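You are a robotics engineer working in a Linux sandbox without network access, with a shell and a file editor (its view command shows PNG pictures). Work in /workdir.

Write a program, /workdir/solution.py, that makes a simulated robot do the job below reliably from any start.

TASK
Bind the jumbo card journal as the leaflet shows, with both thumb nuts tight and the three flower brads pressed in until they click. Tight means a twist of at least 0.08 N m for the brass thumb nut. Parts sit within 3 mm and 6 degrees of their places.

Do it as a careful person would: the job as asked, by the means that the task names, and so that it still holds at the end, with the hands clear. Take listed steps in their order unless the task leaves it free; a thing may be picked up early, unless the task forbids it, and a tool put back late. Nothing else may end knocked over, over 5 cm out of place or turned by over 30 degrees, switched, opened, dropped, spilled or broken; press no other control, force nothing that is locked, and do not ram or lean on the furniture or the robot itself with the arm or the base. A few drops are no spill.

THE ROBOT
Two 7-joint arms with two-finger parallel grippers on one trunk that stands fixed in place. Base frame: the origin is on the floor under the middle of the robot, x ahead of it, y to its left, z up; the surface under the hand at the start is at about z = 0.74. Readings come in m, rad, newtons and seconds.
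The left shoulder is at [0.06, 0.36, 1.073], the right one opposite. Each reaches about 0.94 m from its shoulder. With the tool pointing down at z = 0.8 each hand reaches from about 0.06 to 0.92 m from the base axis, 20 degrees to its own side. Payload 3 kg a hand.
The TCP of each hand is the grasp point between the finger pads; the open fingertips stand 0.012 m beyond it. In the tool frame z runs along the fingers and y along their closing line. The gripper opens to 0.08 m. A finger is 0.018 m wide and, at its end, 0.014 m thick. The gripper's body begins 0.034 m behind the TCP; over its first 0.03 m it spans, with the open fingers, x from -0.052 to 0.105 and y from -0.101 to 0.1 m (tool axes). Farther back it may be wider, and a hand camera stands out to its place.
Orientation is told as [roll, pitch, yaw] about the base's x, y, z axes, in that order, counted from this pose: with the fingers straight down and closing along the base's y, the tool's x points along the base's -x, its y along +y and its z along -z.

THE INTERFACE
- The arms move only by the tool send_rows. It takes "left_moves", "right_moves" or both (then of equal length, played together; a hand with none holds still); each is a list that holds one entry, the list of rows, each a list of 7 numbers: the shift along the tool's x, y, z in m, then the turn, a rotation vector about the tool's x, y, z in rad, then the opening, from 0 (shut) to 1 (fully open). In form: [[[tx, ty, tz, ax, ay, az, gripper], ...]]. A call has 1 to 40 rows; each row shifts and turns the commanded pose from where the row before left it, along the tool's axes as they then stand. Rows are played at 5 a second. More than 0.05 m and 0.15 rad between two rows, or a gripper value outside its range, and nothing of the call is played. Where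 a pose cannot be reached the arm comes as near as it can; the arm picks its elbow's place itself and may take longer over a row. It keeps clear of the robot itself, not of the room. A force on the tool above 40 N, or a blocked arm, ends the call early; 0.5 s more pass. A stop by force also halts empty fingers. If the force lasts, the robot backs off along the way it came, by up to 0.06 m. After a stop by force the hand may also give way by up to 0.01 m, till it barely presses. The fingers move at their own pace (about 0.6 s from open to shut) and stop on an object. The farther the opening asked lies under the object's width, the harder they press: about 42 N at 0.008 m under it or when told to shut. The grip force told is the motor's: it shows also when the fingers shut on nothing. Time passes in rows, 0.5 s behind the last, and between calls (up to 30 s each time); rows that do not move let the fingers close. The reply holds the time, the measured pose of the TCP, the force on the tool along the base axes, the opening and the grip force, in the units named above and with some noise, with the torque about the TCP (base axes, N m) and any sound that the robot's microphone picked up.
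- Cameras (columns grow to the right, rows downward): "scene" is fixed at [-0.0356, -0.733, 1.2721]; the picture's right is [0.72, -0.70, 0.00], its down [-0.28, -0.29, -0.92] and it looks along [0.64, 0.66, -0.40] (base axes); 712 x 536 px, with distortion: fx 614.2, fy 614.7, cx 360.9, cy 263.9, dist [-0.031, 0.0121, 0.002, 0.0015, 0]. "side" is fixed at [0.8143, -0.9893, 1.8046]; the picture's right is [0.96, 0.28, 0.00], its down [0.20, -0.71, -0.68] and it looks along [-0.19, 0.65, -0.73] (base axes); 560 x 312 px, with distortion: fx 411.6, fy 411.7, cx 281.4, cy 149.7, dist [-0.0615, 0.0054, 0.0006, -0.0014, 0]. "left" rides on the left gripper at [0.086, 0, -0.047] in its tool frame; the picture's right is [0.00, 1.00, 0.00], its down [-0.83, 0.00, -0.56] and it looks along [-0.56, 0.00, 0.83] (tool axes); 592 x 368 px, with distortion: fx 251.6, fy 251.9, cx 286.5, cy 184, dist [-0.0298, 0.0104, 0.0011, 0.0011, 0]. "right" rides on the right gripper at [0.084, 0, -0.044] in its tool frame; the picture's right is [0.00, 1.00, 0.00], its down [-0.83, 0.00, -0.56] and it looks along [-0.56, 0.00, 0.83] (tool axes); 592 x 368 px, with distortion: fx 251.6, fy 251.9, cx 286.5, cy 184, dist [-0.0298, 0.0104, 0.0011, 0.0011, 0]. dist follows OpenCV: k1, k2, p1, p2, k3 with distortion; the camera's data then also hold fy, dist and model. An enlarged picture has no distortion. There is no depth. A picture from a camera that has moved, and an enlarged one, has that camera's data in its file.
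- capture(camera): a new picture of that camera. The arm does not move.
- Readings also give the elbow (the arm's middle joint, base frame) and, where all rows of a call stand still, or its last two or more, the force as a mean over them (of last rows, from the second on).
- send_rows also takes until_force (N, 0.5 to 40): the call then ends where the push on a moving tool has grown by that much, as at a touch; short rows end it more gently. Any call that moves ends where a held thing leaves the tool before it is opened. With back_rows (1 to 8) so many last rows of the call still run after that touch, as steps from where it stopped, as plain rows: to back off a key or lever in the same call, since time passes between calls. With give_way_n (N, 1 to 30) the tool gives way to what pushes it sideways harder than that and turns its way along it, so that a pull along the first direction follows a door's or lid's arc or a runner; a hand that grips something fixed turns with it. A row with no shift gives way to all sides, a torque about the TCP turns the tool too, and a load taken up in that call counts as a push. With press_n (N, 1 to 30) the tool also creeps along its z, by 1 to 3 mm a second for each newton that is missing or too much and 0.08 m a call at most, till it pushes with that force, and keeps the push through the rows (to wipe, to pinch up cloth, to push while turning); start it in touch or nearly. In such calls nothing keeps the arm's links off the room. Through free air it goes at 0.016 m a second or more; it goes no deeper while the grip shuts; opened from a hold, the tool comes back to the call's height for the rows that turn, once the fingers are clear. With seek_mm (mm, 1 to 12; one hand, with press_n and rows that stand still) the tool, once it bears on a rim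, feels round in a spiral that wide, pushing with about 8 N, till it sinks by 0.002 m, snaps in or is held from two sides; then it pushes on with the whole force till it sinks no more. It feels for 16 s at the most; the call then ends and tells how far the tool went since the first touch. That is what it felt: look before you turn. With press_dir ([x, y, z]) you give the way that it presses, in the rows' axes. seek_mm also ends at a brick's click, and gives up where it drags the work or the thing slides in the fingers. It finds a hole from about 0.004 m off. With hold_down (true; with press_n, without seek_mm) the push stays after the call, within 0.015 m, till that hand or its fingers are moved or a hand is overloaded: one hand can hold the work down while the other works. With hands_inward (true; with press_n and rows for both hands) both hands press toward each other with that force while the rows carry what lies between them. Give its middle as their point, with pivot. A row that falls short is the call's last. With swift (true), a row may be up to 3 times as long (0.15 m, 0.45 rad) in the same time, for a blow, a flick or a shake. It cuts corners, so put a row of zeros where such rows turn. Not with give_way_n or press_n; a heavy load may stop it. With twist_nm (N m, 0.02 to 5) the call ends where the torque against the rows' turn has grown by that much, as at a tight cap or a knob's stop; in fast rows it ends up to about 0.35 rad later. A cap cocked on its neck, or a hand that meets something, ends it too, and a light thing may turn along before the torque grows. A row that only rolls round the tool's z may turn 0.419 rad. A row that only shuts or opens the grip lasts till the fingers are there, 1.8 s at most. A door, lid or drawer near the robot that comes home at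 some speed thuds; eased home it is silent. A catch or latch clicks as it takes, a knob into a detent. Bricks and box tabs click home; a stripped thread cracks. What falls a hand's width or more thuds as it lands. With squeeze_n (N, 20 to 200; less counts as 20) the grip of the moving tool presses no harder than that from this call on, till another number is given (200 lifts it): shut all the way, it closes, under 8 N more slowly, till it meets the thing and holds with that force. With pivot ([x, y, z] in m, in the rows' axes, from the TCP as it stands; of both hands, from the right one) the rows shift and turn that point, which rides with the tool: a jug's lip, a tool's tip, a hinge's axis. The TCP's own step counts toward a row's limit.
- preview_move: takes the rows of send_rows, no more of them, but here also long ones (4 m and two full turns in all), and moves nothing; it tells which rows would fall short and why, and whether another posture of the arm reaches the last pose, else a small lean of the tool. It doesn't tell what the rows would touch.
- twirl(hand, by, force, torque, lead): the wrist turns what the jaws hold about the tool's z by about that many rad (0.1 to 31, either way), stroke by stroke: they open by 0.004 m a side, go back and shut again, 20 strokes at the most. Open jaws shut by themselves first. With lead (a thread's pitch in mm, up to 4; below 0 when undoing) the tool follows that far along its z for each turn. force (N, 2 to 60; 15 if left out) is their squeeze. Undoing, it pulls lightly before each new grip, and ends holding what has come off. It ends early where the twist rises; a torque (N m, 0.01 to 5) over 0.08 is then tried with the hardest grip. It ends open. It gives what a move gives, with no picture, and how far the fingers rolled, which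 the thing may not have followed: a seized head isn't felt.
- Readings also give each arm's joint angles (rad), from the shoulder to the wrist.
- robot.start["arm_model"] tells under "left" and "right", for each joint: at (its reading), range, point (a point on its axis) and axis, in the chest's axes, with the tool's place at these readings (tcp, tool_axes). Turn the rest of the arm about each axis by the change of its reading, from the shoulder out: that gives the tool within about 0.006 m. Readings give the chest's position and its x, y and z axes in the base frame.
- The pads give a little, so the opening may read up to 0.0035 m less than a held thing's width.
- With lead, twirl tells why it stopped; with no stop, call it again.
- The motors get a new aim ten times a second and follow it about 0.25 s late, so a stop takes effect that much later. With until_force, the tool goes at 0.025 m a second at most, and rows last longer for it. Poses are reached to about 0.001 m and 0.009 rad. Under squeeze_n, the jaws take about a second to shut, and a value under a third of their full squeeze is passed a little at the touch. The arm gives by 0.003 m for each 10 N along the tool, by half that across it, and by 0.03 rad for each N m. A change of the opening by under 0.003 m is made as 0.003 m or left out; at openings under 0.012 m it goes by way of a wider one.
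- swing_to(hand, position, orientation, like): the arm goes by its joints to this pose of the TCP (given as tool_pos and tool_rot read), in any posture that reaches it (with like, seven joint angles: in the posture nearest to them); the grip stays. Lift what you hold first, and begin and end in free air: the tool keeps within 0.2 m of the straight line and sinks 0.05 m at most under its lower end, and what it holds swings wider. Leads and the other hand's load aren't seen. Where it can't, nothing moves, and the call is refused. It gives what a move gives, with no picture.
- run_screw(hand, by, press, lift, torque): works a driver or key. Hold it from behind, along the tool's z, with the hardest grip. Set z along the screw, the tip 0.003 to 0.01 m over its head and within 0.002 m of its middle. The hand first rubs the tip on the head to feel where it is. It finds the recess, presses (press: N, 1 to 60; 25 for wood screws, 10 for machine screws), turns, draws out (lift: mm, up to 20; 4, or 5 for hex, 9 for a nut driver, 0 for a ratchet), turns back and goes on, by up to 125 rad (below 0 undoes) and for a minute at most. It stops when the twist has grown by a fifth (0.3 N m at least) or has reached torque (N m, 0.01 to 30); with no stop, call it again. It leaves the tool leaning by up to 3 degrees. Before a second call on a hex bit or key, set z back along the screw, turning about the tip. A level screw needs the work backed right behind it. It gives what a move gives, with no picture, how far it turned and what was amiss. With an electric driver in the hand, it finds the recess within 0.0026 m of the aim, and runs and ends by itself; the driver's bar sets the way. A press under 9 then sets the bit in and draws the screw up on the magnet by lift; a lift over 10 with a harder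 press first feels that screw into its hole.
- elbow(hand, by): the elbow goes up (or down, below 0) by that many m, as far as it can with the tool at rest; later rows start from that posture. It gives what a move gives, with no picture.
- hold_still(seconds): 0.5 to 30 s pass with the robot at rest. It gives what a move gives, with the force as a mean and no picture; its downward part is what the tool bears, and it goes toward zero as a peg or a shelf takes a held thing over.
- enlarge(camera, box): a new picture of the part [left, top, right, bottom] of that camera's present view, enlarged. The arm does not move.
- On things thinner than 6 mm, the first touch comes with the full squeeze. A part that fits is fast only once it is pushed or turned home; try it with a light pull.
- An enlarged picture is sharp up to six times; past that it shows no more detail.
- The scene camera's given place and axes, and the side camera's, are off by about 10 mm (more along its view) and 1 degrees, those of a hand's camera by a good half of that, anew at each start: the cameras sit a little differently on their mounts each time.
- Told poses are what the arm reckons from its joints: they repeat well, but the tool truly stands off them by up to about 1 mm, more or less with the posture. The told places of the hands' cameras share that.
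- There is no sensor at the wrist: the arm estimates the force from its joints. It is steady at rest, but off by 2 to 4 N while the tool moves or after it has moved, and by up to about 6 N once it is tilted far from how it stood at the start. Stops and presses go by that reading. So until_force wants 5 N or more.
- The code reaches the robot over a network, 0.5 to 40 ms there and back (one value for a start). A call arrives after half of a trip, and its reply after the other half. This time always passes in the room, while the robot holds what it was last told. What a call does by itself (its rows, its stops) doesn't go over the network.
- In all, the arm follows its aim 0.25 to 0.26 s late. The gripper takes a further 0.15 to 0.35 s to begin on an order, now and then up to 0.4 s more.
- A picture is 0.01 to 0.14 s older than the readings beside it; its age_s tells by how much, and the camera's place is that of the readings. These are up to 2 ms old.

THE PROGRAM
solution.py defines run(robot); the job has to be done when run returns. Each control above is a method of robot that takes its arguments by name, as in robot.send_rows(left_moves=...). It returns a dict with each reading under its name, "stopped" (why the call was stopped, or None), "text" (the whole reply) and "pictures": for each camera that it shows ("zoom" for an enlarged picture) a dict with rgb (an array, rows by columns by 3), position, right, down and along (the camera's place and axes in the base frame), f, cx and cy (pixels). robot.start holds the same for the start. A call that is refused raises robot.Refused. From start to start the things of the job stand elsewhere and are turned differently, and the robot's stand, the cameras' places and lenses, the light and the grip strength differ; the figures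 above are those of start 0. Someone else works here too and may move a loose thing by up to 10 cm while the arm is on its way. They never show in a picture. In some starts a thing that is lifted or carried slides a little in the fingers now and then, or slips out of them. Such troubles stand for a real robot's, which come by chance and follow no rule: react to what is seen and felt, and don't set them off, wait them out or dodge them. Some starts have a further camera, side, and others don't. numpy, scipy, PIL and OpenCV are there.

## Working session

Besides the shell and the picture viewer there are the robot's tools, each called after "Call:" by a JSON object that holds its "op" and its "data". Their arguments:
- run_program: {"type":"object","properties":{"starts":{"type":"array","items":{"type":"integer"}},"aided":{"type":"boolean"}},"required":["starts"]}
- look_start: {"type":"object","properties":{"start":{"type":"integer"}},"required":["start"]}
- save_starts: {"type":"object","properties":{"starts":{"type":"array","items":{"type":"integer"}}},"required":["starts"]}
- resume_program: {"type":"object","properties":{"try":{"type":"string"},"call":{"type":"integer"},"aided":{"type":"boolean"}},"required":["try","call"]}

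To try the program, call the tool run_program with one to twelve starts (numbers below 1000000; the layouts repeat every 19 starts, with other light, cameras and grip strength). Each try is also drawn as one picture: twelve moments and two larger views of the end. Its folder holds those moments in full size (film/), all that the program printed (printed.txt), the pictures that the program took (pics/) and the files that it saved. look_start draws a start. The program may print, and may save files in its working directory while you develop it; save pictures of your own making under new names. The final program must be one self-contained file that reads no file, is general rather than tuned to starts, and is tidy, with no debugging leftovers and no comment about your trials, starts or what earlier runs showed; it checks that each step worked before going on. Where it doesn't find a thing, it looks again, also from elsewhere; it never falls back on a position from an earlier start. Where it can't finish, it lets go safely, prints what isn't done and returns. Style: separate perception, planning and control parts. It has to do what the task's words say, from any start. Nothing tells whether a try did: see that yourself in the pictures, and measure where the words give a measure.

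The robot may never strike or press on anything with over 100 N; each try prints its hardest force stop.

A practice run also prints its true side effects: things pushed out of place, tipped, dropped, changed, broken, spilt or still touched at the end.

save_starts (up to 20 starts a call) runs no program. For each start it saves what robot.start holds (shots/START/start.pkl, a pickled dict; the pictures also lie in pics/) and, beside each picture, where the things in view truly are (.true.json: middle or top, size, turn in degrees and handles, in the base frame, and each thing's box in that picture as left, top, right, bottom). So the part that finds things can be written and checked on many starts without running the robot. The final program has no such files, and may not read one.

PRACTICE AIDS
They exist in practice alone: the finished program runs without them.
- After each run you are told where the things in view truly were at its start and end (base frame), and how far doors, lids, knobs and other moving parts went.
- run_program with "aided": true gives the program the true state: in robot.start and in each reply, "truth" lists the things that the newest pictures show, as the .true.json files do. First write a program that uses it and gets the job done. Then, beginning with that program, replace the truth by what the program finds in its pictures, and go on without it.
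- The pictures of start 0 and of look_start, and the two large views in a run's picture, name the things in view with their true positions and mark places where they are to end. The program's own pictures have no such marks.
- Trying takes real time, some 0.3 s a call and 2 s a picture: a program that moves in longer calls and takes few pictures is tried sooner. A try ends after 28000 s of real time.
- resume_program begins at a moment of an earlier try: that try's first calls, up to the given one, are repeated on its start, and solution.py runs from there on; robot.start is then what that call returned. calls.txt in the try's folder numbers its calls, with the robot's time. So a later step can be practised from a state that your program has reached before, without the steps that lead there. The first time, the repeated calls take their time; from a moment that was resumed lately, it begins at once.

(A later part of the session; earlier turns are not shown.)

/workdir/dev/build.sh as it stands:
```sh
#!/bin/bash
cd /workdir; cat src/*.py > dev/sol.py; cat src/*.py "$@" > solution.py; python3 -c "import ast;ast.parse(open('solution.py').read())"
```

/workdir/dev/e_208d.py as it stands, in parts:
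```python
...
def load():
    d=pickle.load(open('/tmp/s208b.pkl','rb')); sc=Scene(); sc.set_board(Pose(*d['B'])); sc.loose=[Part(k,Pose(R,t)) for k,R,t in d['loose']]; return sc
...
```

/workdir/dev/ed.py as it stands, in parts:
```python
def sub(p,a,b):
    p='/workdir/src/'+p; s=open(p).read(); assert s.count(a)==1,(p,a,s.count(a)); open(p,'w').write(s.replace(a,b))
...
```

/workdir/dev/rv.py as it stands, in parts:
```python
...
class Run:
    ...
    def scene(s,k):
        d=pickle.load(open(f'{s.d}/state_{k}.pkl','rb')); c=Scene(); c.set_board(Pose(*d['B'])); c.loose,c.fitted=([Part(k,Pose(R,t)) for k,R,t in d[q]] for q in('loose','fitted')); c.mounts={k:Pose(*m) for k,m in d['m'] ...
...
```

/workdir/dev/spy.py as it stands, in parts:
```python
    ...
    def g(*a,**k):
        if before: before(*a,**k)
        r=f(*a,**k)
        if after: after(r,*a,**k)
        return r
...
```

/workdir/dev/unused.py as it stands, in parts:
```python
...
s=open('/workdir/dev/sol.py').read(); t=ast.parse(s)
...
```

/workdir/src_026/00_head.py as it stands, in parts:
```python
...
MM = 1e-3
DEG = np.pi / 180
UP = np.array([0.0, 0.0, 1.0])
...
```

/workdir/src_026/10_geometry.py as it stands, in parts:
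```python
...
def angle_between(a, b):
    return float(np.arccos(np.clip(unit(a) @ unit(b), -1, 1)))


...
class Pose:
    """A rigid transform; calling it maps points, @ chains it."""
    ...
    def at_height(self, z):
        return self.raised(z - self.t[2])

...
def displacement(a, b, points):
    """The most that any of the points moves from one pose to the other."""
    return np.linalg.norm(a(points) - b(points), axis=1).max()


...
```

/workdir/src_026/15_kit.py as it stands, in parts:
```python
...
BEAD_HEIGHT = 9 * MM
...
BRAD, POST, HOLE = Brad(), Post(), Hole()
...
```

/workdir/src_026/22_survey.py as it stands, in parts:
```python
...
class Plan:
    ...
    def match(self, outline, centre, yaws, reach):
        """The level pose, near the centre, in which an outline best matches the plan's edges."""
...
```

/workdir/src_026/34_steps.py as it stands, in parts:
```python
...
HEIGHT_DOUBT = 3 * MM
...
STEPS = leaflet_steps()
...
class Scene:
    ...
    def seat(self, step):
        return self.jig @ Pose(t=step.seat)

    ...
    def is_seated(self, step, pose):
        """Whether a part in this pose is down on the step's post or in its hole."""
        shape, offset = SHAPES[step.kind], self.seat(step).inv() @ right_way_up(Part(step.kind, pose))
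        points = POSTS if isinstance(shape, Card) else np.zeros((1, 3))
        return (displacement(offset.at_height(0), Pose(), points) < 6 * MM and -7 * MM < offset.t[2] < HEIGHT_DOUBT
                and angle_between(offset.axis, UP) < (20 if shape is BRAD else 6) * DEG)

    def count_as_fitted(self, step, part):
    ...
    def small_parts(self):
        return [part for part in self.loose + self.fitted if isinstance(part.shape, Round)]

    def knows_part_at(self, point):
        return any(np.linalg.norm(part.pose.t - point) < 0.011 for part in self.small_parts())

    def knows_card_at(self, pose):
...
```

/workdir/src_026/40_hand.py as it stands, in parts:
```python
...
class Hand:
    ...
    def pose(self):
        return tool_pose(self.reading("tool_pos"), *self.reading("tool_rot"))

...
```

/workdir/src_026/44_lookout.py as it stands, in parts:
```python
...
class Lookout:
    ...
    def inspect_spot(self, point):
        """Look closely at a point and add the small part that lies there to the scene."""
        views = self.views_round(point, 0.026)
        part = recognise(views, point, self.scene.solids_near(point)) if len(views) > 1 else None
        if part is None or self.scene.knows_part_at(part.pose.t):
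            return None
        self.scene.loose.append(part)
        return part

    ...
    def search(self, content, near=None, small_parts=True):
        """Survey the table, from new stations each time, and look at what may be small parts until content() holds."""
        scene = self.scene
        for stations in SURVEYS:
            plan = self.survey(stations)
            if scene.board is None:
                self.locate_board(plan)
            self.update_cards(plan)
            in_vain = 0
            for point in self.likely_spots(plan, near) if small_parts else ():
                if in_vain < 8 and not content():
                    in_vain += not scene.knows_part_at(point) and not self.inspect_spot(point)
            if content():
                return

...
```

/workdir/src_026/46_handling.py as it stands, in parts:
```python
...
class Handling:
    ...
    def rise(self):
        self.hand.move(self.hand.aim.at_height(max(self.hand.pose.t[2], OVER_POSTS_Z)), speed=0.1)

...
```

```bash
cd /workdir; awk '/STEP 9 /,/END/' runs/026_start237/log.txt | tail -n +76 | grep -vE "inhand|below|shut|# |lower True|wind|press" | cut -c1-100 | head -90
```

```text
 found white bead [0.44, 0.0, 0.744] 0.3 @1031
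 try [0.44, 0.0, 0.744] 0.3 R final [0, 0, 90] [0, 0, 30] c0.6 @1031 t1090 w23.2
  mark [0.78, 1.76, 1.0] s0.80/216 @1044
  lower False [0.86, 0.3, 8.92] [-1.1, 0.2, 0.6] gap 13.5
  lower False [0.72, 0.74, 10.23] [-1.5, -1.0, 0.8] gap 13.4
  lower False [0.67, 0.56, 9.95] [-1.0, -0.8, 0.5] gap 13.4
  MISHAP it does not go into its place @1079 t1162 w25.7
 found white bead [0.44, -0.001, 0.746] 0.1 @1097
 try [0.44, -0.001, 0.746] 0.1 L final [0, 0, -60] [0, 0, -30] c0.8 @1097 t1181 w26.1
  mark [-0.18, 0.03, 0.01] s0.80/216 @1110
  lower False [1.47, -0.41, 8.74] [-0.1, 0.4, 3.6] gap 14.0
  lower False [0.95, -0.71, 8.73] [-1.5, 0.6, 2.9] gap 14.0
  lower False [1.08, -0.19, 9.16] [3.2, -2.6, 2.1] gap 13.7
  MISHAP it does not go into its place @1145 t1252 w28.9
  lower False [0.18, -1.36, 6.09] [0.8, 0.0, 2.4] gap 13.7
 found white bead [0.438, 0.0, 0.753] 0.1 @1162
 try [0.438, 0.0, 0.753] 0.1 R final [0, -27, 135] [0, -27, 30] c4.4 @1162 t1271 w29.4
  mark [0.16, 1.99, 0.34] s0.90/208 @1175
  lower False [-0.66, -0.01, 16.18] [-0.5, -1.8, -0.7] gap 13.5
  MISHAP it cannot be fitted as it is held @1200 t1332 w32.3
 found white bead [0.445, 0.004, 0.748] 89.9 @1217
 try [0.445, 0.004, 0.748] 89.9 R stage [0, -30, 43] [0, 48, 66] c11.4 @1217 t1352 w32.9
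 found white bead [0.443, 0.0, 0.746] 0.1 @1239
 try [0.443, 0.0, 0.746] 0.1 L final [0, 0, -120] [0, 0, -30] c0.5 @1239 t1381 w33.4
  mark [0.15, -0.38, 0.0] s0.87/216 @1253
  seat [-0.52, -0.29, -0.77] z 787.6 1.2 s0.92/66 @1270
STEP 10 white bead @1270 t1422 w34.3
SURVEY @1270 t1422 w34.3
 card blue page [0.737, 0.165, 0.753] 0 1.1 s0.91/432 @1306
 card front cover [0.737, -0.129, 0.761] 0 0.1 s0.94/551 @1306
 found white bead [0.465, 0.023, 0.744] 0.3 @1318
 try [0.465, 0.023, 0.744] 0.3 L final [0, 0, -75] [0, 0, -30] c0.6 @1318 t1454 w34.9
  mark [-0.27, -0.59, 0.0] s0.91/216 @1328
  seat [0.44, 0.1, 0.84] z 789.2 0.8 s0.96/80 @1345
STEP 11 blue page @1345 t1486 w35.7
  lying [-0.58, -0.91, -1.83] 0.1 s0.93/486 @1356
 try [0.737, 0.164, 0.751] 0.1 L final [0, 0, -90] [0, 0, -90] c0.7 @1356 t1496 w35.8
  mark [-0.03, -0.16, 0.0] s0.91/180 @1368
  mark [-0.05, -0.53, 0.0] s0.91/180 @1368
  seat [-0.22, 0.31, -0.13] z 794.3 0.5 s0.89/167 @1392
STEP 12 brown bead @1392 t1532 w36.8
 try [0.572, -0.281, 0.756] 0.4 R final [0, 0, 0] [0, 0, 30] c0.6 @1392 t1532 w36.8
  mark [0.72, 1.19, 0.0] s0.86/168 @1404
  seat [-0.57, 0.93, 1.37] z 800.2 0.7 s0.96/74 @1422
STEP 13 brown bead @1422 t1570 w38.0
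 try [0.692, -0.357, 0.75] 49.0 R final [0, 42, -91] [0, -7, 45] c2.0 @1422 t1570 w38.0
  mark [0.38, 0.68, 0.0] s0.83/174 @1432
  seat [0.77, -0.2, 1.84] z 800.7 0.3 s0.96/79 @1449
STEP 14 front cover @1449 t1605 w39.2
  lying [0.74, 0.15, 0.89] 0.2 s0.89/627 @1459
 try [0.738, -0.129, 0.762] 0.2 R final [0, 0, 0] [0, 0, 0] c1.4 @1459 t1614 w39.3
  mark [0.41, 1.64, 0.0] s0.85/144 @1472
  mark [0.53, 1.6, 0.79] s0.81/144 @1472
  seat [0.7, 0.05, 1.68] z 807.9 0.1 s0.86/187 @1497
STEP 15 nut @1497 t1656 w41.6
 try [0.684, -0.237, 0.758] 0.2 R final [0, 0, 60] [0, 0, 30] c0.2 @1497 t1656 w41.6
  mark [0.72, 1.92, 1.0] s0.89/144 @1508
  seat [0.03, 0.03, 1.57] z 821.2 0.2 s0.92/102 @1525
  seat [0.09, -0.38, 0.13] z 821.4 0.6 s0.89/103 @1530
  seat [0.23, -0.28, -2.79] z 818.6 0.7 s0.94/100 @1539
  seat [0.15, -0.41, -2.09] z 816.5 0.5 s0.96/100 @1548
  seat [-0.1, -0.39, -0.17] z 816.3 0.6 s0.93/102 @1555
  seat [0.26, 0.03, 0.02] z 816.3 0.5 s0.90/101 @1559
STEP 16 nut @1559 t1824 w63.8
 try [0.783, -0.3, 0.759] 0.2 R final [0, 0, 45] [0, 0, 45] c0.2 @1559 t1824 w63.8
  mark [1.08, 1.94, 1.0] s0.87/144 @1569
  seat [0.11, -0.2, 1.59] z 821.2 0.1 s0.97/101 @1587
  seat [0.34, -0.43, -0.24] z 821.0 0.5 s0.94/103 @1591
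  seat [-0.03, -0.41, -2.13] z 818.9 1.9 s0.87/103 @1600
  seat [-0.1, 0.08, -1.98] z 816.9 1.5 s0.92/102 @1609
  seat [-0.15, -0.1, -0.26] z 816.6 0.6 s0.95/101 @1616
  seat [-0.55, -0.15, -0.03] z 816.6 0.6 s0.89/100 @1620
STEP 17 brad @1620 t2009 w89.7
 try [0.539, -0.044, 0.759] 0.3 L final [0, 0, -105] [0, 0, -60] c0.3 @1620 t2009 w89.8
  mark [-0.14, 0.37, -0.17] s1.00/84 @1632
  seat [-0.16, 0.03, -0.62] z 810.0 0.2 s0.95/77 @1649
STEP 18 brad @1653 t2050 w91.5
 try [0.546, -0.153, 0.759] 0.3 R final [0, 0, 60] [0, 0, 45] c0.5 @1653 t2050 w91.5
  mark [0.15, 2.24, 1.82] s1.00/84 @1666
  seat [0.62, -1.85, 0.35] z 813.0 0.4 s0.96/76 @1684
STEP 19 brad @1689 t2092 w93.4
 try [0.501, -0.157, 0.747] 93.3 R stage [0, -30, 2] [0, 49, 66] c7.6 @1689 t2092 w93.5
 found brad [0.438, -0.003, 0.749] 39.1 @1713
 try [0.438, -0.003, 0.749] 39.1 L final [0, 37, -135] [0, -2, -75] c1.0 @1713 t2122 w94.0
  mark [2.05, -0.8, -0.22] s1.00/84 @1726
  seat [0.38, 0.19, -0.98] z 809.6 0.2 s0.96/75 @1744
SQUARE @1748 t2167 w95.6
  guesses 4 [0.667, 0.02, 0.806] 2.1
  lying [1.79, -0.27, -0.57] 0.5 s0.85/419 @1759
  straighten [1.79, -0.27, 0.0] 1.363 @1759 t2176 w95.7
```

```bash
cd /workdir; for s in 242 244; do echo == $s; grep -B4 -A3 "met something" runs/026_start$s/log.txt | cut -c1-190; done; grep -E "STEP" runs/026_start244/log.txt | awk '{print $2,$(NF-1)}' | paste -sd' '; grep -h "MISHAP" runs/0[12]*/log.txt | grep -oE "\[[-0-9., ]+\]$" | awk -F, 'NF==7' | tail -24
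```

```text
== 242
  lower True [-0.04, 0.19, 0.36] [1.4, 1.0, -0.4] gap 13.9
  seat [0.06, -0.52, 0.17] z 757.6 0.6 s0.92/78 @497
 try [0.837, -0.012, 0.755] 0.3 R stage [0, -30, 45] [0, -30, 40] c6.5 @497 t466 w10.4
  below [0.09, 0.85, -0.29] s1.00/86 @500
  MISHAP the fingers met something beside it @501 t496 w10.8 [0.54, 1.56, 5.62] [1.8, 4.3, 6.2] [0.457, 1.286, -0.073, 0.927, 0.511, 0.49, -0.712]
 found white bead [0.836, -0.012, 0.755] 0.0 @512
 try [0.836, -0.012, 0.755] 0.0 R stage [0, 32, -165] [0, 32, 40] c10.9 @512 t506 w11.1
  below [0.46, -0.07, 0.2] s0.99/86 @516
== 244
 try [0.635, -0.261, 0.744] 0.4 R final [0, -14, 90] [0, -14, 45] c1.8 @634 t675 w14.8
  mark [-0.45, -0.3, 0.0] s0.91/212 @646
  below [-0.12, 0.75, -0.2] s1.00/86 @649
   # 650 send_rows {'until_force': 11.0} {'stopped': "stopped in row 9 (right hand): the force on the tool changed by as much as was asked; the commanded pose now lie
  MISHAP the fingers met something beside it @650 t698 w15.1 [1.26, -0.27, -0.05] [0.7, 0.6, 0.8] [-0.393, 0.731, 0.496, 2.065, -0.192, 0.417, -1.4]
 found brown bead [0.635, -0.261, 0.744] 0.3 @662
 try [0.635, -0.261, 0.744] 0.3 R final [0, -14, -90] [0, -14, 45] c2.4 @662 t710 w15.3
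  mark [-0.32, -0.09, 0.0] s0.90/212 @673
0 t374 1 t416 2 t448 3 t501 4 t534 5 t566 6 t639 7 t675 8 t749 9 t823 10 t858 11 t925 12 t1009 13 t1051 14 t1121 15 t1171 16 t1317 17 t1475 18 t1511 19 t1554
[0.693, 1.042, -0.197, 1.044, 0.318, 1.018, -1.136]
[-0.014, 0.578, 0.227, 1.941, -0.209, 0.641, -0.656]
[1.246, 0.808, -0.534, 2.241, 0.291, -0.159, 0.675]
[0.616, 0.733, 0.037, 1.92, -1.449, 0.321, 1.967]
[0.543, 0.588, -0.222, 1.859, 0.197, 0.717, -0.155]
[0.33, 0.901, 0.058, 1.269, -0.052, 0.981, -2.744]
[0.637, 0.538, 0.005, 2.03, -0.021, 0.578, 0.428]
[0.517, 0.468, 0.131, 2.307, -0.321, 0.141, 0.248]
[0.665, 0.522, 0.033, 2.035, -0.07, 0.726, 0.047]
[-2.861, -1.164, 2.7, 1.134, 0.698, 0.618, -3.643]
[0.003, 0.728, 0.492, 1.698, -0.445, 0.831, -0.621]
[-1.848, -0.883, 2.089, 2.581, 2.253, 0.894, -2.115]
[0.82, 0.642, -0.031, 2.166, -0.178, -0.162, 0.166]
[0.684, 0.562, 0.073, 1.979, -0.08, 0.595, -0.476]
[0.236, 0.449, 0.23, 2.178, -0.22, 0.525, -0.288]
[0.667, 0.773, -0.141, 1.504, 0.129, 0.881, 0.476]
[0.258, 0.569, 0.117, 1.894, -0.094, 0.688, -0.019]
[0.051, 0.634, 0.281, 1.937, -0.295, 0.607, -1.04]
[-1.592, -0.888, 2.035, 2.098, 1.169, 0.813, -0.665]
[0.297, 0.614, 0.138, 1.81, -0.112, 0.731, -0.157]
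[0.421, 0.45, 0.112, 2.121, -0.08, 0.579, -0.234]
[0.438, 0.471, 0.18, 2.164, -0.164, 0.52, -0.532]
[0.457, 1.286, -0.073, 0.927, 0.511, 0.49, -0.712]
[-0.393, 0.731, 0.496, 2.065, -0.192, 0.417, -1.4]
```

```bash
cd /workdir; grep -n "knows_part_at" -r src dev/mock.py; cat > /tmp/e.py <<'EOF'
from ed import *
sub('34_steps.py','''        return (displacement(offset.at_height(0), Pose(), points) < 6 * MM and -7 * MM < offset.t[2] < HEIGHT_DOUBT
                and angle_between(offset.axis, UP) < (20 if shape is BRAD else 6) * DEG)
''','''        rise, lean = (HEIGHT_DOUBT, 20 * DEG) if shape is BRAD else (BEAD_HEIGHT / 2, 6 * DEG)
        return (displacement(offset.at_height(0), Pose(), points) < 6 * MM and -7 * MM < offset.t[2] < rise
                and angle_between(offset.axis, UP) < lean)
''')
sub('34_steps.py','''    def knows_part_at(self, point):
        return any(np.linalg.norm(part.pose.t - point) < 0.011 for part in self.small_parts())
''','''    def knows_part_at(self, point, within):
        return any(np.linalg.norm(part.pose.t - point) < within for part in self.small_parts())
''')
sub('44_lookout.py','self.scene.knows_part_at(part.pose.t)','self.scene.knows_part_at(part.pose.t, 8 * MM)')
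sub('44_lookout.py','scene.knows_part_at(point) and','scene.knows_part_at(point, 11 * MM) and')
EOF
dev/py /tmp/e.py; dev/build.sh; python3 dev/unused.py; dev/build.sh dev/log.py dev/spy.py
cat > /tmp/c.py <<'EOF'
# how close did recognised parts come to already known parts, and how high did seats read
from rv import *
import re
near=[];rise={}
for d in sorted(glob.glob('/workdir/runs/01[79]_*')+glob.glob('/workdir/runs/02[36]_*')):
    step=None; first=False
    for l in open(d+'/log.txt'):
        if l.startswith('STEP'):
            step=int(l.split()[1]); st=pickle.load(open(f'{d}/state_{step}.pkl','rb'))
        if l.startswith(' try'): first=True
        if step and (k:=re.match(r' found (\w+ ?\w*) (\[.*\]) ([\d.]+)',l)):
            p=np.array(eval(k[2])); D=[(np.linalg.norm(t-p)*1e3,q) for q,R,t in st['fitted'] if 'page' not in q and 'cover' not in q]
            if min(D)[0]<14: near.append((d[-12:],step,k[1],round(min(D)[0],1),min(D)[1],k[3]))
        if first and (k:=re.match(r'\s+seat .* z ([\d.]+) ([\d.]+) s([\d.]+)/',l)):
            first=False; rise.setdefault(STEPS[step].kind.split()[-1],[]).append((float(k[1])-752.4-STEPS[step].seat[2]*1e3,float(k[2]),float(k[3])))
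print(near)
for k,v in rise.items():
    v=np.array(v); g=v[v[:,2]>0.55]; print(k,len(v),len(g),'z',np.percentile(g[:,0],[0,2,50,98,100]).round(1),'tilt',np.percentile(g[:,1],[50,98,100]).round(1),'s',np.percentile(g[:,2],[0,2,50]).round(2))
EOF
dev/py /tmp/c.py
```

```text
src/44_lookout.py:46:        if part is None or self.scene.knows_part_at(part.pose.t):
src/44_lookout.py:122:                    in_vain += not scene.knows_part_at(point) and not self.inspect_spot(point)
src/34_steps.py:110:    def knows_part_at(self, point):
def run
2268 lines; longest 122 ; >120: 12 >130: 0
[('026_start237', 9, 'white bead', np.float64(11.2), 'brown bead', '0.4')]
bead 481 481 z [-1.8 -1.2  0.1  1.8  3.1] tilt [0.7 1.4 2.1] s [0.75 0.86 0.96]
page 193 192 z [-1.5 -1.2  0.   0.7  1.1] tilt [0.2 0.6 1. ] s [0.77 0.82 0.91]
cover 48 48 z [-1.1 -1.  -0.2  1.3  2.1] tilt [0.3 0.7 0.7] s [0.78 0.79 0.86]
nut 92 92 z [-0.8 -0.5  0.5  2.6  2.8] tilt [0.2 0.8 0.9] s [0.82 0.84 0.91]
brad 135 134 z [-2.5 -1.9 -0.8  0.2  2.2] tilt [0.5 1.9 2.3] s [0.83 0.9  0.99]
```

```bash
cd /workdir; (timeout 400 dev/py dev/mock.py 5 3 0.05 2>&1 | tail -2 | cut -c1-200); dev/build.sh; cp solution.py dev/solution_027.py; cp -r src src_027; grep -c "pickle\|open(" solution.py; tail -5 solution.py
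```

```text
Stopped (white bead: it is not found where a hand can take it). Not done: white bead, blue page, brown bead, brown bead, front cover, nut, nut, brad, brad, brad.
5 robot s 635 cpu 319
0
        print("The journal is bound: both nuts are tight and the three brads have clicked.")
    except Exception as trouble:
        undone = ", ".join(step.kind for step in job.to_do) or "squaring up the cover"
        print(f"Stopped ({trouble}). Not done: {undone}.")
    job.withdraw()
```

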